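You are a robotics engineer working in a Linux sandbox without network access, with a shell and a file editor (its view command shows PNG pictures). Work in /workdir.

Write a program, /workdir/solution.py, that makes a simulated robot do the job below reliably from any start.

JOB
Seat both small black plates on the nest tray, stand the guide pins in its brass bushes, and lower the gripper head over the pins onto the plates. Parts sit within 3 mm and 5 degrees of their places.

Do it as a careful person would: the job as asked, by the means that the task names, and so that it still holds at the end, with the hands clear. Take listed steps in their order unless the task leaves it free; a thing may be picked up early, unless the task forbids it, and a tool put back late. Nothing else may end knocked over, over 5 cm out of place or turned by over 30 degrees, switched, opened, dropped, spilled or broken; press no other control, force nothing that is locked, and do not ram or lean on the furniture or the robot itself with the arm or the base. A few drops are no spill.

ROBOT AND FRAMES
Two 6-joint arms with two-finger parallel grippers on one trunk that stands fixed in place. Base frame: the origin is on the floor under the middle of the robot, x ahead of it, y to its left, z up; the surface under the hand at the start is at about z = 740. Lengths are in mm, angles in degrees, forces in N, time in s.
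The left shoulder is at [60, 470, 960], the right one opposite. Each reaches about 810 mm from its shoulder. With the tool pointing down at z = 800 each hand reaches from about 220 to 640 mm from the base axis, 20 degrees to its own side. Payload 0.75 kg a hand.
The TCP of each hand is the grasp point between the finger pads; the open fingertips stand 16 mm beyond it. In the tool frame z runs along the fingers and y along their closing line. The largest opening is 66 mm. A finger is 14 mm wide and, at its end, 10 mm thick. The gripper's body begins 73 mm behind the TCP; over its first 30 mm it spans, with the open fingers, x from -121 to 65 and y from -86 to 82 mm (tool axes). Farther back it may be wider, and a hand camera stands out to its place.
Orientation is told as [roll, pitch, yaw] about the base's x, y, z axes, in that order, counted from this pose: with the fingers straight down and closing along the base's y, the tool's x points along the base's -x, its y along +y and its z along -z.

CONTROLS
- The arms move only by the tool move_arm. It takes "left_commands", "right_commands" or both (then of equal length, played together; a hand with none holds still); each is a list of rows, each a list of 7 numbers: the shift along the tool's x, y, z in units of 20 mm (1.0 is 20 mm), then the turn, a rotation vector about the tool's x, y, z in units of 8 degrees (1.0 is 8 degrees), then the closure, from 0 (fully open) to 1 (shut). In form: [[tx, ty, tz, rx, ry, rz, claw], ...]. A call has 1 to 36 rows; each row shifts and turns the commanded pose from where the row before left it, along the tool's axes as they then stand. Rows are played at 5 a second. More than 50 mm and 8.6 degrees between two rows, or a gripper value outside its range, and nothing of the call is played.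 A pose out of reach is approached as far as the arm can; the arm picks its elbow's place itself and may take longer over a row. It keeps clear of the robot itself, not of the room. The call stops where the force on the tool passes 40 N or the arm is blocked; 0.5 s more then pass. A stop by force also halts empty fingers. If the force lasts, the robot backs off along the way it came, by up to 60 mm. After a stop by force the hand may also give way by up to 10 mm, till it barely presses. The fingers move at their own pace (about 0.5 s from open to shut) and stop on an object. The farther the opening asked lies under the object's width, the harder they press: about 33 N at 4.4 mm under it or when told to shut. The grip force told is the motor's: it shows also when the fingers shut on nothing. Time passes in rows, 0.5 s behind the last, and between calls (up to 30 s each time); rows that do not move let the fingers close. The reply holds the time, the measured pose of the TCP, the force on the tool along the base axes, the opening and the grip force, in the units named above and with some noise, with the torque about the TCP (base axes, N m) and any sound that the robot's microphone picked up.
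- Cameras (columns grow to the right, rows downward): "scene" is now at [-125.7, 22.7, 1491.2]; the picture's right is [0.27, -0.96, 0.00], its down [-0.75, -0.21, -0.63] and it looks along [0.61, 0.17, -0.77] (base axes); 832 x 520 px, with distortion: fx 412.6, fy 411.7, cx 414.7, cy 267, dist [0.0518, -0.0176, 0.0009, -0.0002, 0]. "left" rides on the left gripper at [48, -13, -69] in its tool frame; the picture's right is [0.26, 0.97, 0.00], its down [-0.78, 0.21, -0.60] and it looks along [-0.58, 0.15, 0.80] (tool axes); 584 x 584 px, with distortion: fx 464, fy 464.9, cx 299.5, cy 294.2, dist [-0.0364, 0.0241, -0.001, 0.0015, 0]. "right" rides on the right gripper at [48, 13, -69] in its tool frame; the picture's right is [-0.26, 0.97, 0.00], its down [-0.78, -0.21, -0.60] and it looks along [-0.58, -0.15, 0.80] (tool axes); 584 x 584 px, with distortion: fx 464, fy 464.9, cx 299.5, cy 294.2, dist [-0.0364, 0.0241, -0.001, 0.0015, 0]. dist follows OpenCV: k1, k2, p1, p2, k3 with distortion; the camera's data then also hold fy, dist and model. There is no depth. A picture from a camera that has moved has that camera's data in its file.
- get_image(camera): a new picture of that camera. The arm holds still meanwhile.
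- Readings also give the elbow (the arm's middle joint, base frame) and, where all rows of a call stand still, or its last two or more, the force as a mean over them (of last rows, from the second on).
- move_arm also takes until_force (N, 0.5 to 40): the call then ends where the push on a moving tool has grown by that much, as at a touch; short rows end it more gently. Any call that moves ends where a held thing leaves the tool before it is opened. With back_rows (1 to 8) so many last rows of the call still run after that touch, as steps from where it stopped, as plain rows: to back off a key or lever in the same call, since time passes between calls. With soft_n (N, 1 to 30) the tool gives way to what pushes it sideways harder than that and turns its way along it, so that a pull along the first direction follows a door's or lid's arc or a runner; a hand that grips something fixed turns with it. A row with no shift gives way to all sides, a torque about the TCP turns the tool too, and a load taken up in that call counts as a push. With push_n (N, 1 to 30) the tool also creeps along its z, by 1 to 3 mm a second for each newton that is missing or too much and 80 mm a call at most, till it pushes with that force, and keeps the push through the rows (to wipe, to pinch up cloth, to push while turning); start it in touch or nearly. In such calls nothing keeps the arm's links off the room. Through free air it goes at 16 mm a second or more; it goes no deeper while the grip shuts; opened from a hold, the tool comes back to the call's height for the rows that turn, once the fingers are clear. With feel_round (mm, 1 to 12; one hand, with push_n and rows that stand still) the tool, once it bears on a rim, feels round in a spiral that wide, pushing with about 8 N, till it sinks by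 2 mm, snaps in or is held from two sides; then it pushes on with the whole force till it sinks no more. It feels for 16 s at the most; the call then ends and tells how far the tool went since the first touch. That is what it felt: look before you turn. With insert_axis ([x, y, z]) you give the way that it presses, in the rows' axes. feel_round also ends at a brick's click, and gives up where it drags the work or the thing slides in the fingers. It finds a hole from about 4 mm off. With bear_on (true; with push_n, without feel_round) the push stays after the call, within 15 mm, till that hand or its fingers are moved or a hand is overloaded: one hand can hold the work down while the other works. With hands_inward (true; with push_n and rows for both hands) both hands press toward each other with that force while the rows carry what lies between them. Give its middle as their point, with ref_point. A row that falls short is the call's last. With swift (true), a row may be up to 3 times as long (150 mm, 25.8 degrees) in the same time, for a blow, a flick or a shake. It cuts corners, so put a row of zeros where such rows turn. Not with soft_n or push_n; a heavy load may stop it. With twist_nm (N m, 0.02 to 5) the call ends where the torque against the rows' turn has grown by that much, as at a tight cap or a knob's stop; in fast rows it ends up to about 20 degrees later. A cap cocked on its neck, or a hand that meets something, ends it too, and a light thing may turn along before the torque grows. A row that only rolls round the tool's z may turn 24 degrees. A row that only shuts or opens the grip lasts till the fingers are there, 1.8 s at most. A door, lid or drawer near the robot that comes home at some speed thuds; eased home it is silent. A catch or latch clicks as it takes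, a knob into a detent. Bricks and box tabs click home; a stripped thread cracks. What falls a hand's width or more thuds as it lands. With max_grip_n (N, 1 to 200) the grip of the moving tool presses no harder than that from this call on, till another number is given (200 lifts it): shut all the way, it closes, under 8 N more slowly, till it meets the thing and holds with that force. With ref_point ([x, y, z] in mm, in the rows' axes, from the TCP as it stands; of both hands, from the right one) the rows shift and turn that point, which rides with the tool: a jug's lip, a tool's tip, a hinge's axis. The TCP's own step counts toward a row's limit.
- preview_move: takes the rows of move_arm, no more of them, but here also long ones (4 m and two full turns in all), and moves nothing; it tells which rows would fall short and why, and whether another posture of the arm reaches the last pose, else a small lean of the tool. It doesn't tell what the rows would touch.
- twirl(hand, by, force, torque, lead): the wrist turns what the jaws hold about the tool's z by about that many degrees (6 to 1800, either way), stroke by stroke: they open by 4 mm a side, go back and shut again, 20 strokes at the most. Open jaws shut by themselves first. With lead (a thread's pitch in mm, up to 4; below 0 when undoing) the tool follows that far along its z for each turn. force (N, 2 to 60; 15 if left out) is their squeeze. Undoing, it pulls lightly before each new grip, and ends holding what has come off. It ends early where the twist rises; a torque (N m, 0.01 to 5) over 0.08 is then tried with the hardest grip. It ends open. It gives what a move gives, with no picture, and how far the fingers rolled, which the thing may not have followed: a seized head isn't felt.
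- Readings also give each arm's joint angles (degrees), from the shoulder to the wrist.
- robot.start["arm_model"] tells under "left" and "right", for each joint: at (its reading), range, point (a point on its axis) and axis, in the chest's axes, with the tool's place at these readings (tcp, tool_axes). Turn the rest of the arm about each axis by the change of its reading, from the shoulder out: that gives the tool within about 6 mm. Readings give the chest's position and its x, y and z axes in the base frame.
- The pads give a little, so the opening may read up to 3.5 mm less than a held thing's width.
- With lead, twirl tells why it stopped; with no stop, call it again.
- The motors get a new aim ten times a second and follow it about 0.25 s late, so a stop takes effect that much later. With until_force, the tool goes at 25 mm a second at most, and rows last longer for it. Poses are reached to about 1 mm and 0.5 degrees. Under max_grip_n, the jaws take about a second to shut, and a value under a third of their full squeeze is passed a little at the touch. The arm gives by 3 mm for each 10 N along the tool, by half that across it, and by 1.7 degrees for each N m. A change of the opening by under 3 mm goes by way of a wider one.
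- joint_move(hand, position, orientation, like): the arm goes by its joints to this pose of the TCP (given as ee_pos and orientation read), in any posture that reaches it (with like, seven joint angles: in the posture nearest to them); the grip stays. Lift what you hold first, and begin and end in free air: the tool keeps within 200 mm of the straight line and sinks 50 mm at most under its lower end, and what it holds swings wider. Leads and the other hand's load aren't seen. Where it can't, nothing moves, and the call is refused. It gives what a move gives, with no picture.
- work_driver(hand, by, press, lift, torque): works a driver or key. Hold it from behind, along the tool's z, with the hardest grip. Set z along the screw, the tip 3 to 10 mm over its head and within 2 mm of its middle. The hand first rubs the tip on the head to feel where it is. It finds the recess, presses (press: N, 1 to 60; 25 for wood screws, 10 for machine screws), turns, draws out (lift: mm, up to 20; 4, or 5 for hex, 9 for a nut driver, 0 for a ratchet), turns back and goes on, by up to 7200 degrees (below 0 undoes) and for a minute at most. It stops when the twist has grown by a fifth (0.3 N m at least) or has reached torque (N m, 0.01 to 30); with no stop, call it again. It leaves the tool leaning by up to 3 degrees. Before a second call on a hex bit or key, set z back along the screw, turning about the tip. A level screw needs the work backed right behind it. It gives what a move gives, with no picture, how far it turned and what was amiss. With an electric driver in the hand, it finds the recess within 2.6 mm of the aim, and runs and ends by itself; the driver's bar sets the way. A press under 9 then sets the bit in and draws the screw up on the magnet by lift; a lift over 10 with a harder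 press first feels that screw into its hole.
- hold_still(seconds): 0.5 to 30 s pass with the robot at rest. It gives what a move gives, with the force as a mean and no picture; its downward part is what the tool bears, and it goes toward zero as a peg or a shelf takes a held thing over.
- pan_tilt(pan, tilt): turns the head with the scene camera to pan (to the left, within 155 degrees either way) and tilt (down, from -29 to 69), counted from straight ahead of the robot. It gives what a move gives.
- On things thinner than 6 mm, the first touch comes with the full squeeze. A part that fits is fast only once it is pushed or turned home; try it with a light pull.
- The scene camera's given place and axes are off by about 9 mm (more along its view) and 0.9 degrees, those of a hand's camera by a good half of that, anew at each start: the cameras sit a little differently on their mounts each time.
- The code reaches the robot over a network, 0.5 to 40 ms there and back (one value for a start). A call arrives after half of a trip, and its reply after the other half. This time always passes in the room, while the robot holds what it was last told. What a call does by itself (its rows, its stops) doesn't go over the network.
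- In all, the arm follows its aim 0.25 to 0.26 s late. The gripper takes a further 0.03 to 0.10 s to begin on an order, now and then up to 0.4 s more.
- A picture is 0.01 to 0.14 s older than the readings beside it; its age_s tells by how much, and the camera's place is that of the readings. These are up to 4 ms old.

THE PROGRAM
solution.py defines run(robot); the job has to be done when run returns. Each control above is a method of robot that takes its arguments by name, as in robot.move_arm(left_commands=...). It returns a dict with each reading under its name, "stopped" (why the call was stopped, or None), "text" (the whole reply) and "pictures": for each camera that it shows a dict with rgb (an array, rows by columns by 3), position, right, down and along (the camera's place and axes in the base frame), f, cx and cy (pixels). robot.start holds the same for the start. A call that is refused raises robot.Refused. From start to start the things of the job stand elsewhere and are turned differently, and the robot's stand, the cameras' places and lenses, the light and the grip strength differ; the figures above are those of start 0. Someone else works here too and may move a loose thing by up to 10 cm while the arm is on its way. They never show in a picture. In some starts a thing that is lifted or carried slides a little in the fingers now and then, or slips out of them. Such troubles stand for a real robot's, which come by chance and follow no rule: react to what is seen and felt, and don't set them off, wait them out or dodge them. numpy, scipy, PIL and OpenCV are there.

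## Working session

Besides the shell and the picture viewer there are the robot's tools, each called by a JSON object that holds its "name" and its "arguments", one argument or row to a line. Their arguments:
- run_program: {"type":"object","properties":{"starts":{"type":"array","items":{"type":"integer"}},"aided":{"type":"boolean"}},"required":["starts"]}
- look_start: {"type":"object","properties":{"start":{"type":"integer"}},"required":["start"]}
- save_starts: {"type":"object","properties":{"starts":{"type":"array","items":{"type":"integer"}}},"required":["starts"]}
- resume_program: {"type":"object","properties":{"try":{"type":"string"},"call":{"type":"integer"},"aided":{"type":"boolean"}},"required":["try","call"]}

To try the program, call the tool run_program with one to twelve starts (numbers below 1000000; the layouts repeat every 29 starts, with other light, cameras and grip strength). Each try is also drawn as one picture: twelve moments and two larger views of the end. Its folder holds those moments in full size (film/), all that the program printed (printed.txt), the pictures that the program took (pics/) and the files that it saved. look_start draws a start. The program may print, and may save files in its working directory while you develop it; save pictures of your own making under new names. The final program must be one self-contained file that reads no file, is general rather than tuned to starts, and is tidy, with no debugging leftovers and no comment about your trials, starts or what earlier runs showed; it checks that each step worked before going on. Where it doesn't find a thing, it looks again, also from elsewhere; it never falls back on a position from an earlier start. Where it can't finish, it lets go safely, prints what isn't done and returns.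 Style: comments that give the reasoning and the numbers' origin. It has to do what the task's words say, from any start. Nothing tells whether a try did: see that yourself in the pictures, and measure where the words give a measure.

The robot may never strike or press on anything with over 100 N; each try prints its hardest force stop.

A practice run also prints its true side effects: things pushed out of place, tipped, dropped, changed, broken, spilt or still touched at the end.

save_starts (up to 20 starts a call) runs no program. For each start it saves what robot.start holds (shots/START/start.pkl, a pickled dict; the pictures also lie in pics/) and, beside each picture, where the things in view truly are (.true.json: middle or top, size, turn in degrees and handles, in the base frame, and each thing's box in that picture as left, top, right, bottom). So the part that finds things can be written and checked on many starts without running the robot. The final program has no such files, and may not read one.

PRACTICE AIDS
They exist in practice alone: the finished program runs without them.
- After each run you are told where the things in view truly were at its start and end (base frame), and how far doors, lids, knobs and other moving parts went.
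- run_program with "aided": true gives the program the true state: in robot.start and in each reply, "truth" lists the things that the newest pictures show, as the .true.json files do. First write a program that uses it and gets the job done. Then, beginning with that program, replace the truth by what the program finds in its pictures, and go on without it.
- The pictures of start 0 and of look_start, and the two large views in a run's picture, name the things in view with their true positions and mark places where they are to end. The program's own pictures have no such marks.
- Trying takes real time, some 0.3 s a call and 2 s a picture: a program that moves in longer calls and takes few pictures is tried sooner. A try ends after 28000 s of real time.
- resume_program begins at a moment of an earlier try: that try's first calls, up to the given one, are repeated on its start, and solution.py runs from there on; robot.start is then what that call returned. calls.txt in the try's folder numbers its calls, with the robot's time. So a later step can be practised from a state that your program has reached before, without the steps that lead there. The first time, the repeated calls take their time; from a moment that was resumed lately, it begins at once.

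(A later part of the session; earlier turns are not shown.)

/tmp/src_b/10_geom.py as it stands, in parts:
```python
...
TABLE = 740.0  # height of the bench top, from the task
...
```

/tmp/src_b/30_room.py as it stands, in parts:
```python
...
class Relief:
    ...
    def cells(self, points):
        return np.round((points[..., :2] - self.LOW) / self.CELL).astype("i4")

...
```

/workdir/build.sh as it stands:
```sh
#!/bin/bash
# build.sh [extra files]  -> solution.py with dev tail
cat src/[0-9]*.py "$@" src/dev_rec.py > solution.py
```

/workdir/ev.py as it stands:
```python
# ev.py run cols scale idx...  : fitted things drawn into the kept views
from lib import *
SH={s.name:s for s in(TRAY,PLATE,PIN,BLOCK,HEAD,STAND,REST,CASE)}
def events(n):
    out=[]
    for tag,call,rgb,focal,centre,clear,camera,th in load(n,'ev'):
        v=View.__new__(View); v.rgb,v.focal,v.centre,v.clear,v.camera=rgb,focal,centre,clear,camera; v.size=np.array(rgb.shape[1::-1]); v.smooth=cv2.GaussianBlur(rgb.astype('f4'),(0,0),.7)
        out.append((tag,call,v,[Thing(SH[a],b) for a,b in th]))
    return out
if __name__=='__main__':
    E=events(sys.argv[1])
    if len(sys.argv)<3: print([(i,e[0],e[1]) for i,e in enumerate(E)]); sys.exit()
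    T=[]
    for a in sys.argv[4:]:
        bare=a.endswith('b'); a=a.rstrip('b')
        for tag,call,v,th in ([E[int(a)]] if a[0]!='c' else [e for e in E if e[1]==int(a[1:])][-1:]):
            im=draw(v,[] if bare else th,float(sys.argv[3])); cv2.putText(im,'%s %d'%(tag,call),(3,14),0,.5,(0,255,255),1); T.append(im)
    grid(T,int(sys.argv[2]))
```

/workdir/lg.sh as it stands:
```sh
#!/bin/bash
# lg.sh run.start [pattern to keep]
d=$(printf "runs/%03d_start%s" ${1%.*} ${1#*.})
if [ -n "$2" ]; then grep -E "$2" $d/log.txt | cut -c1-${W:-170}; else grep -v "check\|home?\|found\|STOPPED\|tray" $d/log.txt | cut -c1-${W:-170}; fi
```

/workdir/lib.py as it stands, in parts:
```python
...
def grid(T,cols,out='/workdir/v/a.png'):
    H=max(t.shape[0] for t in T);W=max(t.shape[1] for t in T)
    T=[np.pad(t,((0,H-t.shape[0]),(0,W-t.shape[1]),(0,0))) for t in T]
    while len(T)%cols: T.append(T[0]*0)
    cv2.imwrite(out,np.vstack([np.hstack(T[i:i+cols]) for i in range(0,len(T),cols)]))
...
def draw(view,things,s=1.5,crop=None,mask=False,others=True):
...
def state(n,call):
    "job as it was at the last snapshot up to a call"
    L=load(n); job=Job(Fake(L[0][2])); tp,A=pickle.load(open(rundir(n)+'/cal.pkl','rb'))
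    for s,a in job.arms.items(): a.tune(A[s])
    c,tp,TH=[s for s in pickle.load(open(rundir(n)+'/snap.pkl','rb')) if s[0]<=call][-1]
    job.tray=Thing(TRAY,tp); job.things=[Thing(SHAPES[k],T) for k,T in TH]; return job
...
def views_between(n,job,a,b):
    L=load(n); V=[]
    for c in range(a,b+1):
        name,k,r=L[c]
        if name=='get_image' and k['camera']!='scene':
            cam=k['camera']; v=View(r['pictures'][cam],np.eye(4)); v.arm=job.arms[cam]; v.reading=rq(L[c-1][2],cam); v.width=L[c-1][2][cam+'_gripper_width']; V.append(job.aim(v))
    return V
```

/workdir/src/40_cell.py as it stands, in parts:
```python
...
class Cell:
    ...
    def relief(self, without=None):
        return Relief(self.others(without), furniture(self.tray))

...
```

{"name": "run_program", "arguments": {
  "starts": [30,32,35],
  "aided": true
}}

```text
start 30: the program ran to its end; ended at 682 s after 243 calls; force stops 0; side effects: none; picture: runs/040_start30/film.png
truly, at the start (base frame, mm): small black plate middle [440.0, 177.0, 744.0], turned -21.0 degrees; guide pin middle [285.0, -30.0, 792.0], turned -71.0 degrees; small black plate middle [500.0, -63.0, 758.0], turned -162.0 degrees; guide pin middle [333.0, -14.0, 792.0], turned -71.0 degrees; gripper head middle [615.0, 159.0, 793.0], turned -90.0 degrees; red plug middle [392.0, 352.0, 746.0], turned -90.0 degrees; blue plug middle [324.0, 352.0, 746.0], turned -90.0 degrees; nest tray middle [315.0, 140.0, 757.0], turned -90.0 degrees; pin block middle [309.0, -22.0, 752.0], turned -71.0 degrees; yellow plug middle [256.0, 352.0, 746.0], turned -90.0 degrees; red plug middle [426.0, 442.0, 746.0], turned -90.0 degrees; blue plug middle [358.0, 442.0, 746.0], turned -90.0 degrees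; yellow plug middle [290.0, 442.0, 746.0], turned -90.0 degrees; case middle [320.0, -205.0, 748.0], turned -87.0 degrees; parking stand middle [589.0, 102.0, 761.0], turned -99.0 degrees; ribbed rest middle [467.0, -36.0, 748.0], turned -80.0 degrees
truly, at the end (base frame, mm): small black plate middle [440.0, 177.0, 744.0], turned -21.0 degrees; guide pin middle [315.0, 56.0, 801.0], turned -98.0 degrees; small black plate middle [500.0, -63.0, 758.0], turned -162.0 degrees; guide pin middle [315.0, 224.0, 801.0], turned 25.0 degrees; gripper head middle [615.0, 159.0, 793.0], turned -90.0 degrees; brown mailer middle [353.0, -515.0, 741.0], turned -90.0 degrees; brown mailer front wall middle [279.0, -515.0, 741.0], turned to 0.0 degrees (shut 90.0, open 0.0); blue plug middle [358.0, 442.0, 746.0], turned -90.0 degrees; yellow plug middle [290.0, 442.0, 746.0], turned -90.0 degrees; brown mailer back wall middle [428.0, -515.0, 741.0], turned to -0.0 degrees (shut 90.0, open 0.0); brown mailer right front ear middle [280.0, -614.0, 741.0], turned to -0.0 degrees (shut 90.0, open 0.0); brown mailer right outer wall middle [353.0, -627.0, 741.0], turned to -0.0 degrees (shut 90.0, open 0.0); red plug middle [426.0, 442.0, 746.0], turned -90.0 degrees; brown mailer left front ear middle [280.0, -415.0, 741.0], turned to -0.0 degrees (shut 90.0, open 0.0); brown mailer left outer wall middle [353.0, -402.0, 741.0], turned to -0.0 degrees (shut 90.0, open 0.0); brown mailer right back ear middle [426.0, -614.0, 741.0], turned to 0.0 degrees (shut 90.0, open 0.0)
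truly, parts that move: brown mailer front wall turns from 90 (shut) to 0 (open) degrees: 0 at the start, 0 to 0 on the way, 0 at the end; brown mailer back wall turns from 90 (shut) to 0 (open) degrees: -0 at the start, -0 to -0 on the way, -0 at the end; brown mailer right front ear turns from 90 (shut) to 0 (open) degrees: -0 at the start, -0 to -0 on the way, -0 at the end; brown mailer right outer wall turns from 90 (shut) to 0 (open) degrees: -0 at the start, -0 to -0 on the way, -0 at the end; brown mailer left front ear turns from 90 (shut) to 0 (open) degrees: -0 at the start, -0 to -0 on the way, -0 at the end; brown mailer left outer wall turns from 90 (shut) to 0 (open) degrees: -0 at the start, -0 to -0 on the way, -0 at the end; brown mailer right back ear turns from 90 (shut) to 0 (open) degrees: 0 at the start, 0 to 0 on the way, 0 at the end; brown mailer right wall top turns from 90 (shut) to 0 (open) degrees: -0 at the start, -0 to -0 on the way, -0 at the end
Trouble: the left arm was stopped on its way: dropped.
Trouble: the left arm was stopped on its way: dropped.
The plates are seated, the pins stand in the bushes, and the head rests on the plates.
calls 244 pics 56 cpu 210

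start 32: the program ran to its end; ended at 551 s after 214 calls; force stops 0; side effects: teach pin0 was dropped, not set down; teach pin1 was dropped, not set down; picture: runs/040_start32/film.png
truly, at the start (base frame, mm): small black plate middle [510.0, 149.0, 752.0], turned -179.0 degrees; guide pin middle [337.0, 27.0, 792.0], turned -79.0 degrees; small black plate middle [504.0, -91.0, 752.0], turned -113.0 degrees; guide pin middle [386.0, 37.0, 792.0], turned -79.0 degrees; gripper head middle [606.0, 98.0, 793.0], turned -78.0 degrees; nest tray middle [365.0, 190.0, 757.0], turned -90.0 degrees; pin block middle [362.0, 32.0, 752.0], turned -79.0 degrees; case middle [484.0, -197.0, 748.0], turned -55.0 degrees; brown mailer left inner wall middle [403.0, -289.0, 741.0], turned to -0.0 degrees (shut 90.0, open 0.0); ribbed rest middle [499.0, 54.0, 748.0], turned -88.0 degrees; blue plug middle [374.0, 401.0, 746.0], turned -90.0 degrees; yellow plug middle [306.0, 401.0, 746.0], turned -90.0 degrees; red plug middle [442.0, 401.0, 746.0], turned -90.0 degrees; brown mailer left wall top middle [403.0, -320.0, 741.0], turned to -0.0 degrees (shut 90.0, open 0.0); parking stand middle [598.0, 152.0, 761.0], turned -78.0 degrees; brown mailer left outer wall middle [403.0, -352.0, 741.0], turned to -0.0 degrees (shut 90.0, open 0.0)
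truly, at the end (base frame, mm): small black plate middle [511.0, 150.0, 753.0], turned -179.0 degrees; guide pin middle [365.0, 106.0, 801.0], turned -149.0 degrees; small black plate middle [505.0, -93.0, 752.0], turned -112.0 degrees; guide pin middle [365.0, 274.0, 801.0], turned -13.0 degrees; gripper head middle [606.0, 98.0, 793.0], turned -78.0 degrees; yellow plug middle [340.0, 491.0, 746.0], turned -90.0 degrees; brown mailer right front ear middle [330.0, -565.0, 741.0], turned to -0.0 degrees (shut 90.0, open 0.0); brown mailer front wall middle [329.0, -465.0, 741.0], turned to 0.0 degrees (shut 90.0, open 0.0); blue plug middle [408.0, 491.0, 746.0], turned -90.0 degrees; brown mailer middle [403.0, -465.0, 741.0], turned -90.0 degrees; brown mailer right outer wall middle [403.0, -578.0, 741.0], turned to -0.0 degrees (shut 90.0, open 0.0); yellow plug middle [306.0, 401.0, 746.0], turned -90.0 degrees; blue plug middle [374.0, 401.0, 746.0], turned -90.0 degrees; brown mailer right wall top middle [403.0, -610.0, 741.0], turned to -0.0 degrees (shut 90.0, open 0.0); red plug middle [476.0, 491.0, 746.0], turned -90.0 degrees; brown mailer right inner wall middle [403.0, -641.0, 741.0], turned to -0.0 degrees (shut 90.0, open 0.0)
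truly, parts that move: brown mailer left inner wall turns from 90 (shut) to 0 (open) degrees: -0 at the start, -0 to -0 on the way, -0 at the end; brown mailer left wall top turns from 90 (shut) to 0 (open) degrees: -0 at the start, -0 to -0 on the way, -0 at the end; brown mailer left outer wall turns from 90 (shut) to 0 (open) degrees: -0 at the start, -0 to -0 on the way, -0 at the end; brown mailer right front ear turns from 90 (shut) to 0 (open) degrees: -0 at the start, -0 to -0 on the way, -0 at the end; brown mailer front wall turns from 90 (shut) to 0 (open) degrees: 0 at the start, 0 to 0 on the way, 0 at the end; brown mailer right outer wall turns from 90 (shut) to 0 (open) degrees: -0 at the start, -0 to -0 on the way, -0 at the end; brown mailer right wall top turns from 90 (shut) to 0 (open) degrees: -0 at the start, -0 to -0 on the way, -0 at the end; brown mailer right inner wall turns from 90 (shut) to 0 (open) degrees: -0 at the start, -0 to -0 on the way, -0 at the end
Trouble: the left arm was stopped on its way: dropped.
Trouble: the left arm was stopped on its way: dropped.
The plates are seated, the pins stand in the bushes, and the head rests on the plates.
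calls 215 pics 45 cpu 174

start 35: the program ran to its end; ended at 808 s after 303 calls; force stops 0; side effects: teach pin1 was dropped, not set down; teach pin0 was dropped, not set down; picture: runs/040_start35/film.png
truly, at the start (base frame, mm): small black plate middle [343.0, -209.0, 753.0], turned 0.0 degrees; guide pin middle [326.0, -83.0, 792.0], turned -85.0 degrees; small black plate middle [530.0, -160.0, 744.0], turned 102.0 degrees; guide pin middle [376.0, -78.0, 792.0], turned -85.0 degrees; gripper head middle [535.0, 187.0, 785.0], turned -112.0 degrees; pin block middle [351.0, -81.0, 752.0], turned -85.0 degrees; case middle [337.0, -289.0, 748.0], turned -70.0 degrees; nest tray middle [365.0, 90.0, 757.0], turned -90.0 degrees; case middle [490.0, -255.0, 748.0], turned -92.0 degrees; ribbed rest middle [505.0, -35.0, 748.0], turned -90.0 degrees; brown mailer left inner wall middle [403.0, -389.0, 741.0], turned to -0.0 degrees (shut 90.0, open 0.0); brown mailer left wall top middle [403.0, -420.0, 741.0], turned to -0.0 degrees (shut 90.0, open 0.0); blue plug middle [374.0, 302.0, 746.0], turned -90.0 degrees; yellow plug middle [306.0, 302.0, 746.0], turned -90.0 degrees; brown mailer left outer wall middle [403.0, -452.0, 741.0], turned to -0.0 degrees (shut 90.0, open 0.0); red plug middle [442.0, 302.0, 746.0], turned -90.0 degrees
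truly, at the end (base frame, mm): small black plate middle [343.0, -210.0, 753.0], turned 0.0 degrees; guide pin middle [365.0, 174.0, 801.0], turned 87.0 degrees; small black plate middle [530.0, -160.0, 744.0], turned 102.0 degrees; guide pin middle [365.0, 6.0, 801.0], turned -2.0 degrees; gripper head middle [535.0, 187.0, 785.0], turned -112.0 degrees; brown mailer front wall middle [329.0, -565.0, 741.0], turned to 0.0 degrees (shut 90.0, open 0.0); brown mailer left front ear middle [330.0, -465.0, 741.0], turned to -0.0 degrees (shut 90.0, open 0.0); brown mailer middle [403.0, -565.0, 741.0], turned -90.0 degrees; brown mailer left outer wall middle [403.0, -452.0, 741.0], turned to -0.0 degrees (shut 90.0, open 0.0); yellow plug middle [340.0, 392.0, 746.0], turned -90.0 degrees; brown mailer left wall top middle [403.0, -420.0, 741.0], turned to -0.0 degrees (shut 90.0, open 0.0); blue plug middle [408.0, 392.0, 746.0], turned -90.0 degrees; brown mailer right front ear middle [330.0, -664.0, 741.0], turned to -0.0 degrees (shut 90.0, open 0.0); brown mailer left inner wall middle [403.0, -389.0, 741.0], turned to -0.0 degrees (shut 90.0, open 0.0); brown mailer back wall middle [478.0, -565.0, 741.0], turned to -0.0 degrees (shut 90.0, open 0.0); brown mailer left back ear middle [476.0, -465.0, 741.0], turned to 0.0 degrees (shut 90.0, open 0.0)
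truly, parts that move: brown mailer left inner wall turns from 90 (shut) to 0 (open) degrees: -0 at the start, -0 to -0 on the way, -0 at the end; brown mailer left wall top turns from 90 (shut) to 0 (open) degrees: -0 at the start, -0 to -0 on the way, -0 at the end; brown mailer left outer wall turns from 90 (shut) to 0 (open) degrees: -0 at the start, -0 to -0 on the way, -0 at the end; brown mailer front wall turns from 90 (shut) to 0 (open) degrees: 0 at the start, 0 to 0 on the way, 0 at the end; brown mailer left front ear turns from 90 (shut) to 0 (open) degrees: -0 at the start, -0 to -0 on the way, -0 at the end; brown mailer right front ear turns from 90 (shut) to 0 (open) degrees: -0 at the start, -0 to -0 on the way, -0 at the end; brown mailer back wall turns from 90 (shut) to 0 (open) degrees: -0 at the start, -0 to -0 on the way, -0 at the end; brown mailer left back ear turns from 90 (shut) to 0 (open) degrees: 0 at the start, 0 to 0 on the way, 0 at the end
Trouble: the left arm was stopped on its way: dropped.
Trouble: the right arm was stopped on its way: dropped.
Trouble: the pin slipped out of the fingers.
The plates are seated, the pins stand in the bushes, and the head rests on the plates.
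calls 304 pics 62 cpu 241
```

```bash
cd /workdir && for s in 30 32 35; do echo == $s; W=150 ./lg.sh 40.$s "DROP|MISHAP|found pin|PLAN|hover|shut|PUT|gauge|FELT|after|CRASH"; done
```

```text
== 30
[72]   found pin block 0.86 [309.7 -25.3 751.8] [  -0.2    0.1 -161.3] None
[72]   found pin 0.70 [333.3 -17.  791.8] [  -0.5    1.  -161.3] ([333.0, -14.0, 792.0], -71.0, 0)
[72]   found pin 0.78 [286.  -33.2 792.3] [  -0.4    0.6 -161.3] ([285.0, -30.0, 792.0], -71.0, 0)
[72] PLAN pin 0 0.00 ('left', 12, 1, 28)
[77] hover pin 0.92 0 moved [-0.3  0.  -0.8] ([333.0, -14.0, 792.0], -71.0, 0)
[82] hover pin 0.85 0 moved [-0.3  0.5 -0.5] ([333.0, -14.0, 792.0], -71.0, 0)
[83] shut 11.20 [-0.4 -0.6 -0.3] [-2.5  4.3  2.9]
[87] PUT True 0.00 29.20 [-0.  84.  60.5]
[89] DROP pin [349.  117.7 899.2]
[91] MISHAP the left arm was stopped on its way: dropped
[141]   found pin 0.73 [351.5 117.2 818.3] [0. 0. 0.] ([350.0, 119.0, 818.0], 34.0, 0)
[141] PLAN pin 0 0.00 ('left', 12, 1, 28)
[146] hover pin 0.86 0 moved [ 0.2  0.5 -1. ] ([285.0, -30.0, 792.0], -71.0, 0)
[151] hover pin 0.76 0 moved [-0.3  0.2 -0.9] ([285.0, -30.0, 792.0], -71.0, 0)
[152] shut 11.30 [-0.9  0.8 -1.3] [ 4.1 -7.4 -0.9]
[155] PUT True 0.00 29.30 [-0.  84.  60.5]
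[157] DROP pin [330.8  69.4 971. ]
[159] MISHAP the left arm was stopped on its way: dropped
[172]   found pin 0.91 [309.9  99.4 777.3] [-78.8 -43.4  -1.8] ([307.0, 105.0, 777.0], 28.0, 90)
[172] PLAN pin 1 4.58 ('right', 12, 40, 28)
[178] hover pin 0.62 34 moved [1.7 1.2 0. ] ([307.0, 105.0, 777.0], 28.0, 90)
[185] shut 10.20 [-0.1  1.5  2.3] [-3.  -3.2  1.3]
[188] PUT True 0.00 28.20 [  0.  -84.   60.5]
[196] gauge 2.00 [ 4.3  5.9  2.   0.7 -1.   0.2] [-2.5 -2.4  0.7]
[201] FELT [-1.4  0.5 -2.7  1.  -0.2  2.2] [5.3 3.2 8.4]
[206] after 0.83 72 [-0.2  0.3  0.6] tilt 0.19 True ([315.0, 56.0, 801.0], -98.0, 180)
[206] PLAN pin 0 0.00 ('left', 12, 0, 28)
[212] hover pin 0.74 24 moved [ 0.6 -0.6  0. ] ([350.0, 119.0, 818.0], 34.0, 0)
[215] shut 11.30 [-0.6  0.1 -1.6] [ 0.6 -0.7  9.1]
[218] PUT True 0.00 29.30 [-0.  84.  60.5]
[224] gauge 1.76 [ 4.6 -0.2  1.8 -0.6 -1.3  1. ] [1.8 0.4 5.5]
[227] FELT [-0.2 -0.3 -0.1  0.7  1.9 -0.1] [0.6 0.2 4. ]
[231] after 0.79 82 [ 0.2  0.2 -0.6] tilt 0.32 True ([315.0, 224.0, 801.0], 25.0, 0)
== 32
[73]   found pin block 0.85 [361.   28.1 751.8] [  -0.3   -0.1 -169.1] None
[73]   found pin 0.74 [385.7  32.5 792.4] [   0.3   -0.9 -169.1] ([386.0, 37.0, 792.0], -79.0, 0)
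[73]   found pin 0.73 [336.2  23.3 792.1] [  -0.9    0.6 -169.1] ([337.0, 27.0, 792.0], -79.0, 0)
[73] PLAN pin 0 0.00 ('left', 12, 1, 28)
[78] hover pin 0.91 0 moved [ 0.8  0.5 -1.1] ([386.0, 37.0, 792.0], -79.0, 0)
[85] hover pin 0.85 0 moved [-0.8  0.2  0. ] ([386.0, 37.0, 792.0], -79.0, 0)
[86] shut 11.40 [ 1.5  0.7 -2.5] [-2.4  3.7  3.3]
[89] PUT True 0.00 29.40 [ 0.7 84.  60.5]
[91] DROP pin [437.9 137.5 903.3]
[93] MISHAP the left arm was stopped on its way: dropped
[105]   found pin 0.94 [458.  179.7 746. ] [-76.3 -47.7   3.2] ([458.0, 183.0, 746.0], 36.0, 90)
[105] PLAN pin 0 6.73 ('left', 12, 20, 24)
[110] hover pin 0.90 24 moved [-0.4  0.8  0. ] ([458.0, 183.0, 746.0], 36.0, 90)
[114] shut 10.90 [-0.6 -0.  -0.7] [-5.3  3.1  3.4]
[117] PUT True 0.19 28.90 [ 0.7 84.  60.5]
[123] gauge -1.37 [-1.5 -4.1 -1.4 -0.9 -0.7 -0.1] [-2.4  0.   2.5]
[126] FELT [ 0.4  0.4 -1.4 -0.2  1.6 -2.3] [0.5 0.5 7.1]
[130] after 0.78 54 [-0.4 -0.4 -0.7] tilt 0.21 True ([365.0, 274.0, 801.0], -13.0, 180)
[130] PLAN pin 0 0.00 ('left', 12, 1, 28)
[136] hover pin 0.86 0 moved [ 0.7  0.6 -0.5] ([337.0, 27.0, 792.0], -79.0, 0)
[142] hover pin 0.78 0 moved [-0.3 -0.6 -0.4] ([337.0, 27.0, 792.0], -79.0, 0)
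[143] shut 11.30 [-2.3  0.1 -2.8] [ 2.6 -2.9  0.2]
[146] PUT True 0.00 29.30 [ -0.7 -84.   60.5]
[148] DROP pin [374.4   1.4 895.7]
[150] MISHAP the left arm was stopped on its way: dropped
[162]   found pin 0.91 [443.1 -35.6 746. ] [-38.6 -81.3  -0.6] ([447.0, -33.0, 746.0], 63.0, 90)
[162] PLAN pin 0 5.75 ('left', 12, 30, 24)
[168] hover pin 0.90 26 moved [-0.1 -0.9  0. ] ([447.0, -33.0, 746.0], 63.0, 90)
[177] shut 10.90 [-0.3 -1.1 -0.5] [-0.2  1.3  2.4]
[181] PUT True 0.00 28.80 [ -0.7 -84.   60.5]
[188] gauge 3.51 [-0.2 -3.2  3.5 -1.5 -0.6 -0.2] [-3.   0.3  5.1]
[197] FELT [ 0.6 -0.6 -0.3 -1.1 -0.4  0.3] [1.3 0.9 1.5]
[201] after 0.73 69 [-0.4 -0.3  0.5] tilt 0.24 True ([365.0, 106.0, 801.0], -149.0, 180)
== 35
[72]   found pin block 0.85 [348.5 -80.1 751.5] [-0.2  0.1  5.4] None
[72]   found pin 0.72 [323.3 -82.5 792.1] [0.1 0.6 5.4] ([326.0, -83.0, 792.0], -85.0, 0)
[72]   found pin 0.73 [373.7 -77.9 792. ] [-0.2  0.1  5.4] ([376.0, -78.0, 792.0], -85.0, 0)
[72] PLAN pin 0 0.23 ('left', 12, 12, 28)
[78] hover pin 0.88 0 moved [ 1.7  0.2 -0.9] ([326.0, -83.0, 792.0], -85.0, 0)
[85] hover pin 0.79 0 moved [ 0.2 -0.2  0.7] ([326.0, -83.0, 792.0], -85.0, 0)
[86] shut 11.10 [ 0.1  0.2 -0.4] [-3.6  7.   1.4]
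[89] PUT True 0.00 29.10 [ 0.  84.  60.5]
[91] DROP pin [370.3 -87.  909.5]
[93] MISHAP the left arm was stopped on its way: dropped
[143]   found pin 0.76 [ 339.7 -124.9  764.5] [-70.6 -29.5   2.9] ([342.0, -128.0, 764.0], 61.0, 77)
[143] PLAN pin 0 4.87 ('left', 12, 27, 28)
[149] hover pin 0.68 28 moved [-4.   8.9 -0. ] ([342.0, -128.0, 764.0], 61.0, 77)
[149] PLAN pin 0 6.34 ('right', 12, 18, 20)
[156] hover pin 0.78 32 moved [ 0.9 -2.9 -0.9] ([342.0, -128.0, 764.0], 61.0, 77)
[163] shut 11.10 [ 0.3 -1.  -2.8] [0.4 0.3 3.5]
[166] PUT True 0.27 29.10 [ 0.  84.  60.5]
[173] gauge 8.35 [ 2.6  4.7  8.3  2.6 -0.5 -0.3] [3.1 4.8 5.1]
[182] FELT [ 1.2 10.1  5.   3.8 -0.4 -0. ] [-0.8 -1.   0.1]
[186] FELT [-4.5 21.5  0.3  2.3 -1.3  0.3] [ 0.3  1.7 -0.9]
[195] FELT [ 1.5  2.6  0.1 -0.3 -0.5  1.3] [ 1.3  1.7 -0.5]
[200] after 0.72 78 [ 0.2  1.7 -0. ] tilt 0.84 True ([365.0, 174.0, 801.0], 87.0, 0)
[200] PLAN pin 0 0.00 ('right', 12, 0, 28)
[206] hover pin 0.87 0 moved [-0.4  0.1 -0.3] ([376.0, -78.0, 792.0], -84.0, 0)
[210] hover pin 0.81 0 moved [0.7 0.6 0. ] ([376.0, -78.0, 792.0], -84.0, 0)
[211] shut 11.20 [0.2 0.3 0.8] [1.  0.3 5.3]
[214] PUT True 0.00 29.20 [ -0.  -84.   60.5]
[216] DROP pin [405.2 -12.4 896.4]
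[218] MISHAP the right arm was stopped on its way: dropped
[230]   found pin 0.90 [395.2 -16.1 757.4] [-68.4 -31.8  -0. ] ([397.0, -19.0, 757.0], -147.0, 75)
[230] PLAN pin 0 5.37 ('right', 12, 18, 28)
[235] hover pin 0.90 32 moved [-0.   1.7  0. ] ([397.0, -19.0, 757.0], -147.0, 75)
[242] shut 10.80 [0.6 1.3 0.6] [-4.  -7.3  1. ]
[245] MISHAP the pin slipped out of the fingers
[259]   found pin 0.91 [395.4 -20.7 756. ] [-72.2 -28.5   1.7] ([397.0, -23.0, 757.0], -150.0, 76)
[259] PLAN pin 0 7.47 ('left', 12, 28, 24)
[265] hover pin 0.72 32 moved [ 1.1 -2.   0. ] ([397.0, -23.0, 757.0], -150.0, 76)
[270] shut 10.70 [-1.4  0.3 -2.2] [ 3.4 -4.2 -0.8]
[273] PUT True 1.25 28.70 [ -0.  -84.   60.5]
[280] gauge 2.10 [-0.8 -1.3  2.1 -0.8 -0.7 -0. ] [-0.2  0.4  0.3]
[285] FELT [ 1.7 -0.5 -1.8 -1.9 -0.6 -1.1] [ 6.8 -6.3  6.2]
[290] after 0.63 46 [-0.  -0.2 -0. ] tilt 0.31 True ([365.0, 6.0, 801.0], -2.0, 0)
```

```bash
cd /workdir && ./build.sh && python -c "import solution"
```

```text
(no output)
```

{"name": "run_program", "arguments": {
  "starts": [28,39,57],
  "aided": true
}}

```text
start 28: the program ran to its end; ended at 889 s after 388 calls; force stops 0; side effects: none; picture: runs/041_start28/film.png
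truly, at the start (base frame, mm): small black plate middle [485.0, 78.0, 746.0], turned 161.0 degrees; guide pin middle [320.0, -143.0, 792.0], turned -53.0 degrees; small black plate middle [540.0, -43.0, 756.0], turned -23.0 degrees; guide pin middle [360.0, -113.0, 792.0], turned -53.0 degrees; gripper head middle [708.0, 197.0, 760.0], turned -33.0 degrees; nest tray middle [365.0, 90.0, 757.0], turned -90.0 degrees; yellow plug middle [306.0, 301.0, 746.0], turned -90.0 degrees; blue plug middle [374.0, 301.0, 746.0], turned -90.0 degrees; pin block middle [340.0, -128.0, 752.0], turned -53.0 degrees; red plug middle [442.0, 301.0, 746.0], turned -90.0 degrees; case middle [370.0, -255.0, 748.0], turned -87.0 degrees; yellow plug middle [340.0, 391.0, 746.0], turned -90.0 degrees; ribbed rest middle [497.0, -41.0, 748.0], turned -86.0 degrees; blue plug middle [408.0, 391.0, 746.0], turned -90.0 degrees; parking stand middle [605.0, 95.0, 761.0], turned -90.0 degrees; red plug middle [476.0, 391.0, 746.0], turned -90.0 degrees
truly, at the end (base frame, mm): small black plate middle [365.0, 122.0, 772.0], turned 90.0 degrees; guide pin middle [364.0, 6.0, 801.0], turned -29.0 degrees; small black plate middle [365.0, 58.0, 772.0], turned -90.0 degrees; guide pin middle [365.0, 174.0, 801.0], turned 46.0 degrees; gripper head middle [364.0, 90.0, 821.0], turned -91.0 degrees; brown mailer front wall middle [329.0, -565.0, 741.0], turned to 0.0 degrees (shut 90.0, open 0.0); brown mailer left front ear middle [330.0, -465.0, 741.0], turned to -0.0 degrees (shut 90.0, open 0.0); brown mailer middle [403.0, -565.0, 741.0], turned -90.0 degrees; brown mailer left outer wall middle [403.0, -452.0, 741.0], turned to -0.0 degrees (shut 90.0, open 0.0); yellow plug middle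 [340.0, 391.0, 746.0], turned -90.0 degrees; brown mailer left wall top middle [403.0, -420.0, 741.0], turned to -0.0 degrees (shut 90.0, open 0.0); blue plug middle [408.0, 391.0, 746.0], turned -90.0 degrees; brown mailer right front ear middle [330.0, -665.0, 741.0], turned to -0.0 degrees (shut 90.0, open 0.0); brown mailer left inner wall middle [403.0, -389.0, 741.0], turned to -0.0 degrees (shut 90.0, open 0.0); brown mailer left back ear middle [476.0, -465.0, 741.0], turned to 0.0 degrees (shut 90.0, open 0.0); brown mailer back wall middle [478.0, -565.0, 741.0], turned to -0.0 degrees (shut 90.0, open 0.0)
truly, parts that move: brown mailer front wall turns from 90 (shut) to 0 (open) degrees: 0 at the start, 0 to 0 on the way, 0 at the end; brown mailer left front ear turns from 90 (shut) to 0 (open) degrees: -0 at the start, -0 to -0 on the way, -0 at the end; brown mailer left outer wall turns from 90 (shut) to 0 (open) degrees: -0 at the start, -0 to -0 on the way, -0 at the end; brown mailer left wall top turns from 90 (shut) to 0 (open) degrees: -0 at the start, -0 to -0 on the way, -0 at the end; brown mailer right front ear turns from 90 (shut) to 0 (open) degrees: -0 at the start, -0 to -0 on the way, -0 at the end; brown mailer left inner wall turns from 90 (shut) to 0 (open) degrees: -0 at the start, -0 to -0 on the way, -0 at the end; brown mailer back wall turns from 90 (shut) to 0 (open) degrees: -0 at the start, -0 to -0 on the way, -0 at the end; brown mailer left back ear turns from 90 (shut) to 0 (open) degrees: 0 at the start, 0 to 0 on the way, 0 at the end
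Trouble: the head couldn't be brought to its place as it was held.
Trouble: the head couldn't be brought to its place as it was held.
Trouble: the head slipped out of the fingers.
The plates are seated, the pins stand in the bushes, and the head rests on the plates.
calls 389 pics 78 cpu 302

start 39: the program ran to its end; ended at 779 s after 330 calls; force stops 1, the hardest at 40 N; side effects: none; picture: runs/041_start39/film.png
truly, at the start (base frame, mm): small black plate middle [472.0, -51.0, 754.0], turned -176.0 degrees; guide pin middle [315.0, -56.0, 792.0], turned -107.0 degrees; small black plate middle [590.0, -99.0, 744.0], turned -75.0 degrees; guide pin middle [363.0, -71.0, 792.0], turned -107.0 degrees; gripper head middle [696.0, 201.0, 760.0], turned -26.0 degrees; pin block middle [339.0, -64.0, 752.0], turned -107.0 degrees; nest tray middle [365.0, 90.0, 757.0], turned -90.0 degrees; case middle [370.0, -255.0, 748.0], turned -87.0 degrees; case middle [490.0, -255.0, 748.0], turned -92.0 degrees; ribbed rest middle [510.0, -7.0, 748.0], turned -86.0 degrees; yellow plug middle [306.0, 301.0, 746.0], turned -90.0 degrees; blue plug middle [374.0, 301.0, 746.0], turned -90.0 degrees; red plug middle [442.0, 301.0, 746.0], turned -90.0 degrees; brown mailer left inner wall middle [403.0, -389.0, 741.0], turned to -0.0 degrees (shut 90.0, open 0.0); parking stand middle [603.0, 95.0, 761.0], turned -88.0 degrees; brown mailer left wall top middle [403.0, -420.0, 741.0], turned to -0.0 degrees (shut 90.0, open 0.0)
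truly, at the end (base frame, mm): small black plate middle [365.0, 122.0, 772.0], turned -90.0 degrees; guide pin middle [365.0, 174.0, 801.0], turned -92.0 degrees; small black plate middle [365.0, 58.0, 772.0], turned -90.0 degrees; guide pin middle [364.0, 6.0, 801.0], turned -66.0 degrees; gripper head middle [365.0, 89.0, 821.0], turned -90.0 degrees; brown mailer front wall middle [329.0, -565.0, 741.0], turned to 0.0 degrees (shut 90.0, open 0.0); brown mailer left front ear middle [330.0, -465.0, 741.0], turned to -0.0 degrees (shut 90.0, open 0.0); brown mailer middle [403.0, -565.0, 741.0], turned -90.0 degrees; brown mailer left outer wall middle [403.0, -452.0, 741.0], turned to -0.0 degrees (shut 90.0, open 0.0); yellow plug middle [340.0, 391.0, 746.0], turned -90.0 degrees; brown mailer left wall top middle [403.0, -420.0, 741.0], turned to -0.0 degrees (shut 90.0, open 0.0); blue plug middle [408.0, 391.0, 746.0], turned -90.0 degrees; brown mailer right front ear middle [330.0, -665.0, 741.0], turned to -0.0 degrees (shut 90.0, open 0.0); brown mailer left inner wall middle [403.0, -389.0, 741.0], turned to -0.0 degrees (shut 90.0, open 0.0); brown mailer back wall middle [478.0, -565.0, 741.0], turned to -0.0 degrees (shut 90.0, open 0.0); brown mailer left back ear middle [476.0, -465.0, 741.0], turned to 0.0 degrees (shut 90.0, open 0.0)
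truly, parts that move: brown mailer left inner wall turns from 90 (shut) to 0 (open) degrees: -0 at the start, -0 to -0 on the way, -0 at the end; brown mailer left wall top turns from 90 (shut) to 0 (open) degrees: -0 at the start, -0 to -0 on the way, -0 at the end; brown mailer front wall turns from 90 (shut) to 0 (open) degrees: 0 at the start, 0 to 0 on the way, 0 at the end; brown mailer left front ear turns from 90 (shut) to 0 (open) degrees: -0 at the start, -0 to -0 on the way, -0 at the end; brown mailer left outer wall turns from 90 (shut) to 0 (open) degrees: -0 at the start, -0 to -0 on the way, -0 at the end; brown mailer right front ear turns from 90 (shut) to 0 (open) degrees: -0 at the start, -0 to -0 on the way, -0 at the end; brown mailer back wall turns from 90 (shut) to 0 (open) degrees: -0 at the start, -0 to -0 on the way, -0 at the end; brown mailer left back ear turns from 90 (shut) to 0 (open) degrees: 0 at the start, 0 to 0 on the way, 0 at the end
Trouble: the fingers didn't get hold of the plate.
Trouble: the left arm was stopped on its way: stopped in row 13 (left hand): the force on the tool passed its limit at 40 N (the readings are from after the stop); the commanded pose is now the measured one.
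The plates are seated, the pins stand in the bushes, and the head rests on the plates.
calls 331 pics 64 cpu 229

start 57: the program ran to its end; ended at 1027 s after 429 calls; force stops 0; side effects: none; picture: runs/041_start57/film.png
truly, at the start (base frame, mm): small black plate middle [485.0, 78.0, 746.0], turned 161.0 degrees; guide pin middle [320.0, -143.0, 792.0], turned -53.0 degrees; small black plate middle [540.0, -43.0, 756.0], turned -23.0 degrees; guide pin middle [360.0, -113.0, 792.0], turned -53.0 degrees; gripper head middle [708.0, 197.0, 760.0], turned -33.0 degrees; pin block middle [340.0, -128.0, 752.0], turned -53.0 degrees; case middle [370.0, -255.0, 748.0], turned -87.0 degrees; ribbed rest middle [497.0, -41.0, 748.0], turned -86.0 degrees; nest tray middle [365.0, 90.0, 757.0], turned -90.0 degrees; case middle [490.0, -255.0, 748.0], turned -92.0 degrees; yellow plug middle [306.0, 301.0, 746.0], turned -90.0 degrees; brown mailer left inner wall middle [403.0, -389.0, 741.0], turned to -0.0 degrees (shut 90.0, open 0.0); blue plug middle [374.0, 301.0, 746.0], turned -90.0 degrees; brown mailer left wall top middle [403.0, -420.0, 741.0], turned to -0.0 degrees (shut 90.0, open 0.0); red plug middle [442.0, 301.0, 746.0], turned -90.0 degrees; parking stand middle [605.0, 95.0, 761.0], turned -90.0 degrees
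truly, at the end (base frame, mm): small black plate middle [365.0, 122.0, 772.0], turned -90.0 degrees; guide pin middle [365.0, 6.0, 801.0], turned -30.0 degrees; small black plate middle [365.0, 58.0, 772.0], turned -90.0 degrees; guide pin middle [365.0, 174.0, 801.0], turned 31.0 degrees; gripper head middle [667.0, 209.0, 760.0], turned 15.0 degrees; brown mailer front wall middle [329.0, -565.0, 741.0], turned to 0.0 degrees (shut 90.0, open 0.0); brown mailer left front ear middle [330.0, -465.0, 741.0], turned to -0.0 degrees (shut 90.0, open 0.0); brown mailer middle [403.0, -565.0, 741.0], turned -90.0 degrees; brown mailer left outer wall middle [403.0, -452.0, 741.0], turned to -0.0 degrees (shut 90.0, open 0.0); yellow plug middle [340.0, 391.0, 746.0], turned -90.0 degrees; brown mailer left wall top middle [403.0, -420.0, 741.0], turned to -0.0 degrees (shut 90.0, open 0.0); brown mailer right front ear middle [330.0, -665.0, 741.0], turned to -0.0 degrees (shut 90.0, open 0.0); blue plug middle [408.0, 391.0, 746.0], turned -90.0 degrees; brown mailer left inner wall middle [403.0, -389.0, 741.0], turned to -0.0 degrees (shut 90.0, open 0.0); brown mailer back wall middle [478.0, -565.0, 741.0], turned to -0.0 degrees (shut 90.0, open 0.0); brown mailer left back ear middle [476.0, -465.0, 741.0], turned to 0.0 degrees (shut 90.0, open 0.0)
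truly, parts that move: brown mailer left inner wall turns from 90 (shut) to 0 (open) degrees: -0 at the start, -0 to -0 on the way, -0 at the end; brown mailer left wall top turns from 90 (shut) to 0 (open) degrees: -0 at the start, -0 to -0 on the way, -0 at the end; brown mailer front wall turns from 90 (shut) to 0 (open) degrees: 0 at the start, 0 to 0 on the way, 0 at the end; brown mailer left front ear turns from 90 (shut) to 0 (open) degrees: -0 at the start, -0 to -0 on the way, -0 at the end; brown mailer left outer wall turns from 90 (shut) to 0 (open) degrees: -0 at the start, -0 to -0 on the way, -0 at the end; brown mailer right front ear turns from 90 (shut) to 0 (open) degrees: -0 at the start, -0 to -0 on the way, -0 at the end; brown mailer back wall turns from 90 (shut) to 0 (open) degrees: -0 at the start, -0 to -0 on the way, -0 at the end; brown mailer left back ear turns from 90 (shut) to 0 (open) degrees: 0 at the start, 0 to 0 on the way, 0 at the end
Trouble: the left arm finds no free way.
Trouble: the head couldn't be brought to its place as it was held.
Trouble: the left arm finds no free way.
Trouble: the left arm finds no free way.
Trouble: the left arm finds no free way.
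Trouble: the left arm finds no free way.
Trouble: the left arm finds no free way.
Trouble: the left arm finds no free way.
Stopped because too much has gone wrong. Not in place: head.
calls 430 pics 92 cpu 394
```

```bash
cd /workdir && P="MISHAP|found head|check head|PLAN head|hover head|shut|PUT|HAUL|hauled|moment|after|held|CRASH"; W=165 ./lg.sh 41.57 "$P" | sed -n '/PLAN head/,$p'; echo; W=140 ./lg.sh 41.28 "MISHAP|PLAN head|HAUL|moment|PUT" | sed -n '/PLAN head/,$p'; echo; W=150 ./lg.sh 41.39 "MISHAP|PLAN|HAUL|moment|PUT|shut"
```

```text
[228] PLAN head 0 42.75 ('left', 22, 15, np.float64(38.30466397090824))
[234] hover head 0.70 183 moved [-0.6 -0.8 -0. ] ([708.0, 197.0, 760.0], -33.0, 90)
[238] hover head 0.63 175 moved [-0.3  0.1 -0.3] ([708.0, 197.0, 760.0], -33.0, 90)
[239] shut 20.00 [ 0.8 -1.3 -0.1] [-2.   0.1  2.6]
[239] moment 1.281
[241] held 0.37 0.74 61 w 20.00 [-1.2 -0.2  0.1 -1.5 -0.2 -7.2] [716.7 201.4 760.3] ([713.0, 202.0, 760.0], -25.0, 91)
[245] held 0.42 0.72 56 w 20.00 [-1.   0.1  1.   0.2 11.   0. ] [709.5 205.3 781.9] ([706.0, 207.0, 783.0], -25.0, 91)
[248] held 0.52 0.70 51 w 19.60 [-0.3  0.1  0.5  0.   5.1  0. ] [708.7 207.7 798.4] ([704.0, 209.0, 799.0], -26.0, 91)
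[250] held 0.69 0.69 54 w 19.80 [-0.5  0.2  0.8 -0.4  2.5  0.2] [708.2 208.3 794.7] ([703.0, 210.0, 795.0], -26.0, 91)
[250] PUT False 26.61 37.80 [192. 128.  20.]
[250] MISHAP the left arm finds no free way
[254] held 0.67 0.67 53 w 19.80 [ 0.1 -0.  -0.2 -0.   1.2 -0.1] [707.4 209.5 817.3] ([702.0, 210.0, 817.0], -25.0, 91)
[257] MISHAP the head couldn't be brought to its place as it was held
[268]   found head 0.76 [702.2 178.5 758.6] [  7.3 124.5 122.9] ([699.0, 179.0, 760.0], -7.0, 90)
[268] PLAN head 0 66.68 ('left', 18, 30, np.float64(26.071738602692285))
[274] hover head 0.70 74 moved [-0.3  1.2 -0.6] ([699.0, 179.0, 760.0], -7.0, 90)
[280] hover head 0.75 63 moved [ 0.4 -0.5  0. ] ([699.0, 179.0, 760.0], -7.0, 90)
[281] shut 7.60 [-0.2 -0.4  0.8] [-6.4  3.8  2.1]
[281] moment 1.281
[283] held 0.27 0.74 52 w 7.60 [ -0.3   0.5   0.5   8.    0.7 -13.4] [700.5 193.2 760. ] ([697.0, 194.0, 760.0], 9.0, 90)
[287] held 0.67 0.67 52 w 7.60 [ 0.4  0.  -0.6  0.1 -1.1 -0.4] [696.2 197.1 798.4] ([694.0, 197.0, 799.0], 9.0, 86)
[290] held 0.75 0.75 52 w 7.60 [-0.  -0.   0.4 -0.5 -0.2 -0.1] [695.4 198.3 822.5] ([692.0, 198.0, 823.0], 10.0, 85)
[292] held 0.75 0.75 52 w 7.60 [-0.  0.  0.  0.  0. -0.] [695.8 198.1 823.1] ([692.0, 198.0, 823.0], 10.0, 85)
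[292] PUT False 15.23 25.60 [160. 128.  20.]
[292] MISHAP the left arm finds no free way
[308]   found head 0.81 [699.7 190.1 758.9] [   9.2 -122.4 -123.4] ([696.0, 190.0, 760.0], 9.0, 90)
[308] PLAN head 0 37.40 ('left', 57, 38, 66.0)
[315] hover head 0.77 200 moved [ 0.1 -0.7 -0.1] ([696.0, 190.0, 760.0], 9.0, 90)
[321] hover head 0.79 99 moved [-0.2  0.7 -0.9] ([696.0, 190.0, 760.0], 9.0, 90)
[322] shut 56.20 [-0.3 -0.2 -0.4] [-3.2  2.1 -0.2]
[322] moment 1.311
[324] held 0.78 0.78 94 w 56.20 [ 0.2  0.1 -0.1  0.1  0.  -0. ] [699.7 190.3 759.2] ([696.0, 190.0, 760.0], 9.0, 90)
[328] held 0.75 0.75 95 w 56.20 [-0.   0.   0.2 -0.1 -0.  -0. ] [693.3 191.3 801.7] ([690.0, 191.0, 803.0], 9.0, 87)
[331] held 0.73 0.73 95 w 56.20 [-0. -0. -0.  0.  0. -0.] [693.2 192.2 827.6] ([690.0, 192.0, 827.0], 9.0, 86)
[333] held 0.73 0.73 95 w 56.20 [-0. -0.  0. -0. -0. -0.] [692.7 192.5 826.3] ([690.0, 192.0, 827.0], 9.0, 86)
[333] PUT False 25.01 66.00 [160.  96.  20.]
[333] MISHAP the left arm finds no free way
[336] held 0.74 0.74 95 w 56.20 [ 0. -0. -0.  0. -0.  0.] [692.7 192.5 826.3] ([690.0, 192.0, 827.0], 9.0, 86)
[336] PUT False 25.02 66.00 [160.  96.  20.]
[336] MISHAP the left arm finds no free way
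[352]   found head 0.79 [692.8 194.6 758.7] [   4.9 -125.  -125. ] ([690.0, 195.0, 760.0], 5.0, 90)
[352] PLAN head 0 22.28 ('left', 57, 38, 66.0)
[357] hover head 0.84 155 moved [ 0.9  0.5 -0.5] ([690.0, 195.0, 760.0], 5.0, 90)
[364] hover head 0.73 115 moved [-0.2 -0.5  0.4] ([690.0, 195.0, 760.0], 5.0, 90)
[365] shut 56.70 [-0.1  0.6 -1.1] [-8.3  3.9  1.5]
[365] moment 1.292
[367] held 0.73 0.73 119 w 56.70 [ 0.4  0.4  0.7 -0.   0.1 -0. ] [693.9 195.4 759.7] ([690.0, 195.0, 760.0], 5.0, 90)
[371] held 0.76 0.76 119 w 56.70 [ 0.   0.   0.   0.   0.1 -0. ] [689.4 196.3 804.3] ([685.0, 196.0, 804.0], 4.0, 87)
[374] held 0.71 0.71 119 w 56.70 [ 0.  0. -0.  0. -0. -0.] [689.3 197.1 828.3] ([685.0, 197.0, 828.0], 5.0, 86)
[377] held 0.73 0.73 119 w 56.70 [ 0. -0.  0.  0. -0. -0.] [689.3 196.8 826.5] ([686.0, 197.0, 828.0], 5.0, 86)
[377] PUT False 12.07 66.00 [160. 128.  20.]
[377] MISHAP the left arm finds no free way
[382] held 0.72 0.72 118 w 56.70 [-0.   0.   0.   0.   0.1 -0. ] [688.2 198.6 853.7] ([684.0, 198.0, 853.0], 5.0, 86)
[382] PUT False 12.08 66.00 [160. 128.  20.]
[382] MISHAP the left arm finds no free way
[399]   found head 0.77 [683.6 201.  759. ] [  13.  -120.9 -120.8] ([680.0, 201.0, 760.0], 12.0, 90)
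[399] PLAN head 0 28.37 ('left', 57, 30, 66.0)
[404] hover head 0.84 155 moved [ 0.2  0.1 -0.7] ([680.0, 201.0, 760.0], 12.0, 90)
[410] hover head 0.74 116 moved [ 0.2 -0.   0.9] ([680.0, 201.0, 760.0], 12.0, 90)
[411] shut 56.40 [ 0.6 -1.1 -0.5] [ 2.1 -0.1  1.7]
[411] moment 1.299
[413] held 0.75 0.75 124 w 56.40 [-0.7  0.2  0.3  0.2  0.   0.2] [685.1 199.6 760.2] ([681.0, 200.0, 760.0], 12.0, 90)
[417] held 0.82 0.82 121 w 56.40 [ 0.   0.1  0.   0.2 -0.  -0.1] [681.2 200.8 802.9] ([677.0, 201.0, 803.0], 12.0, 87)
[421] held 0.82 0.82 121 w 56.40 [-0. -0.  0. -0. -0.  0.] [681.  200.9 825.9] ([678.0, 201.0, 827.0], 12.0, 87)
[423] held 0.78 0.78 121 w 56.40 [ 0.  0. -0. -0.  0.  0.] [681.3 200.8 826.5] ([678.0, 201.0, 827.0], 12.0, 87)
[423] PUT False 11.98 66.00 [160. 128.  20.]
[423] MISHAP the left arm finds no free way

[201] PLAN head 0 42.84 ('left', 22, 15, np.float64(38.30466397090824))
[214] moment 1.280
[230] MISHAP the head couldn't be brought to its place as it was held
[242] PLAN head 0 40.73 ('left', 22, 15, np.float64(38.30466397090824))
[253] moment 1.237
[265] PUT False 26.82 38.10 [192. 128.  20.]
[278] MISHAP the head couldn't be brought to its place as it was held
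[291] PLAN head 0 5.04 ('left', 44, 30, 60)
[302] moment 1.033
[305] MISHAP the head slipped out of the fingers
[318] PLAN head 0 8.07 ('left', 44, 30, 60)
[329] moment 1.022
[333] PUT True 1.22 61.80 [-0.  -0.  81.4]
[340] PUT True 0.52 61.80 [-0.  -0.  81.4]

[72] PLAN plate 0 4.37 ('left', 46, 32, 54)
[87] shut 45.20 [-0.5 -1.4  2. ] [ 1.3 -2.5  2.2]
[87] moment 0.982
[91] PUT True 0.00 63.20 [ 0.1 32.  32. ]
[105] PLAN plate 0 2.70 ('right', 46, 24, 62)
[117] shut 62.00 [ 2.5 -1.6  3.7] [-0.3 -0.2 -2.1]
[119] MISHAP the fingers didn't get hold of the plate
[132] PLAN plate 0 3.32 ('right', 46, 24, 62)
[146] shut 45.20 [ 1.2  0.1 -0.3] [-1.3 -0.7  0.3]
[146] moment 1.015
[149] PUT True 3.73 53.20 [ -0.1 -32.   32. ]
[162] PLAN pin 0 0.23 ('left', 12, 12, 28)
[174] shut 11.50 [-0.1 -1.3  0.8] [-0.7  0.1  2. ]
[174] moment 0.977
[177] PUT True 0.00 29.50 [ 0.1 84.  60.5]
[193] PLAN pin 0 0.21 ('right', 12, 1, 28)
[204] shut 11.40 [ 0.4 -0.2 -1. ] [ 4.3  4.2 -0.1]
[204] moment 0.865
[207] PUT True 0.09 29.40 [ -0.1 -84.   60.5]
[227] PLAN head 0 40.96 ('left', 20, 15, np.float64(36.0))
[240] shut 19.70 [ 2.2 -0.3 -1. ] [-7.4  3.5  1.4]
[240] moment 1.255
[252] PUT False 23.25 37.70 [192. 128.  20.]
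[255] MISHAP the left arm was stopped on its way: stopped in row 13 (left hand): the force on the tool passed its limit at 40 N (the readings are from
[260] PUT False 11.96 37.70 [160. 128.  20.]
[274] PLAN head 0 5.24 ('left', 44, 29, 60)
[286] shut 43.80 [ 0.2 -0.6 -0.7] [-3.2  1.2  1.3]
[286] moment 0.987
[290] PUT True 1.14 61.80 [-0.  -0.  81.4]
```

```bash
cd /workdir && cat t77.py | head -30; cat > t91.py <<'E'
from ev import *
I=[]
for n,c in (('41.57',228),('41.57',352),('41.39',227)):
    job=state(n,c); R=job.relief(); im=cv2.applyColorMap(np.clip((R.height-TABLE)*3,0,255).astype('u1'),cv2.COLORMAP_VIRIDIS)
    a,b=R.cells(np.array([400,-50.])),R.cells(np.array([850,400.]))
    im=cv2.resize(im[a[1]:b[1],a[0]:b[0]][::-1],None,fx=2,fy=2,interpolation=cv2.INTER_NEAREST); I.append(im)
job=state('41.57',352); V=views_between('41.57',job,337,352)
I+=[cv2.resize(draw(v,[],1),(450,450)) for v in V[:3]]
grid(I,3)
E
python t91.py
```

```text
from lib import *
n=sys.argv[1]; L=load(n); job=state(n,int(sys.argv[2]))
for c in range(int(sys.argv[2]),int(sys.argv[3])+1):
    name,k,r=L[c]
    if name=='get_image': print(c,name); continue
    s=[x for x in('left','right') if x+'_commands' in k]; s=s[0] if s else sys.argv[4] if len(sys.argv)>4 else 'left'; a=job.arms[s]; a.take(r)
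    print(c,name,len(k.get(s+'_commands',[])),k.get('until_force'),a.tool[:3,3],'q',a.q,'F',a.force,'w',a.width,(r['stopped'] or '')[11:60])
```

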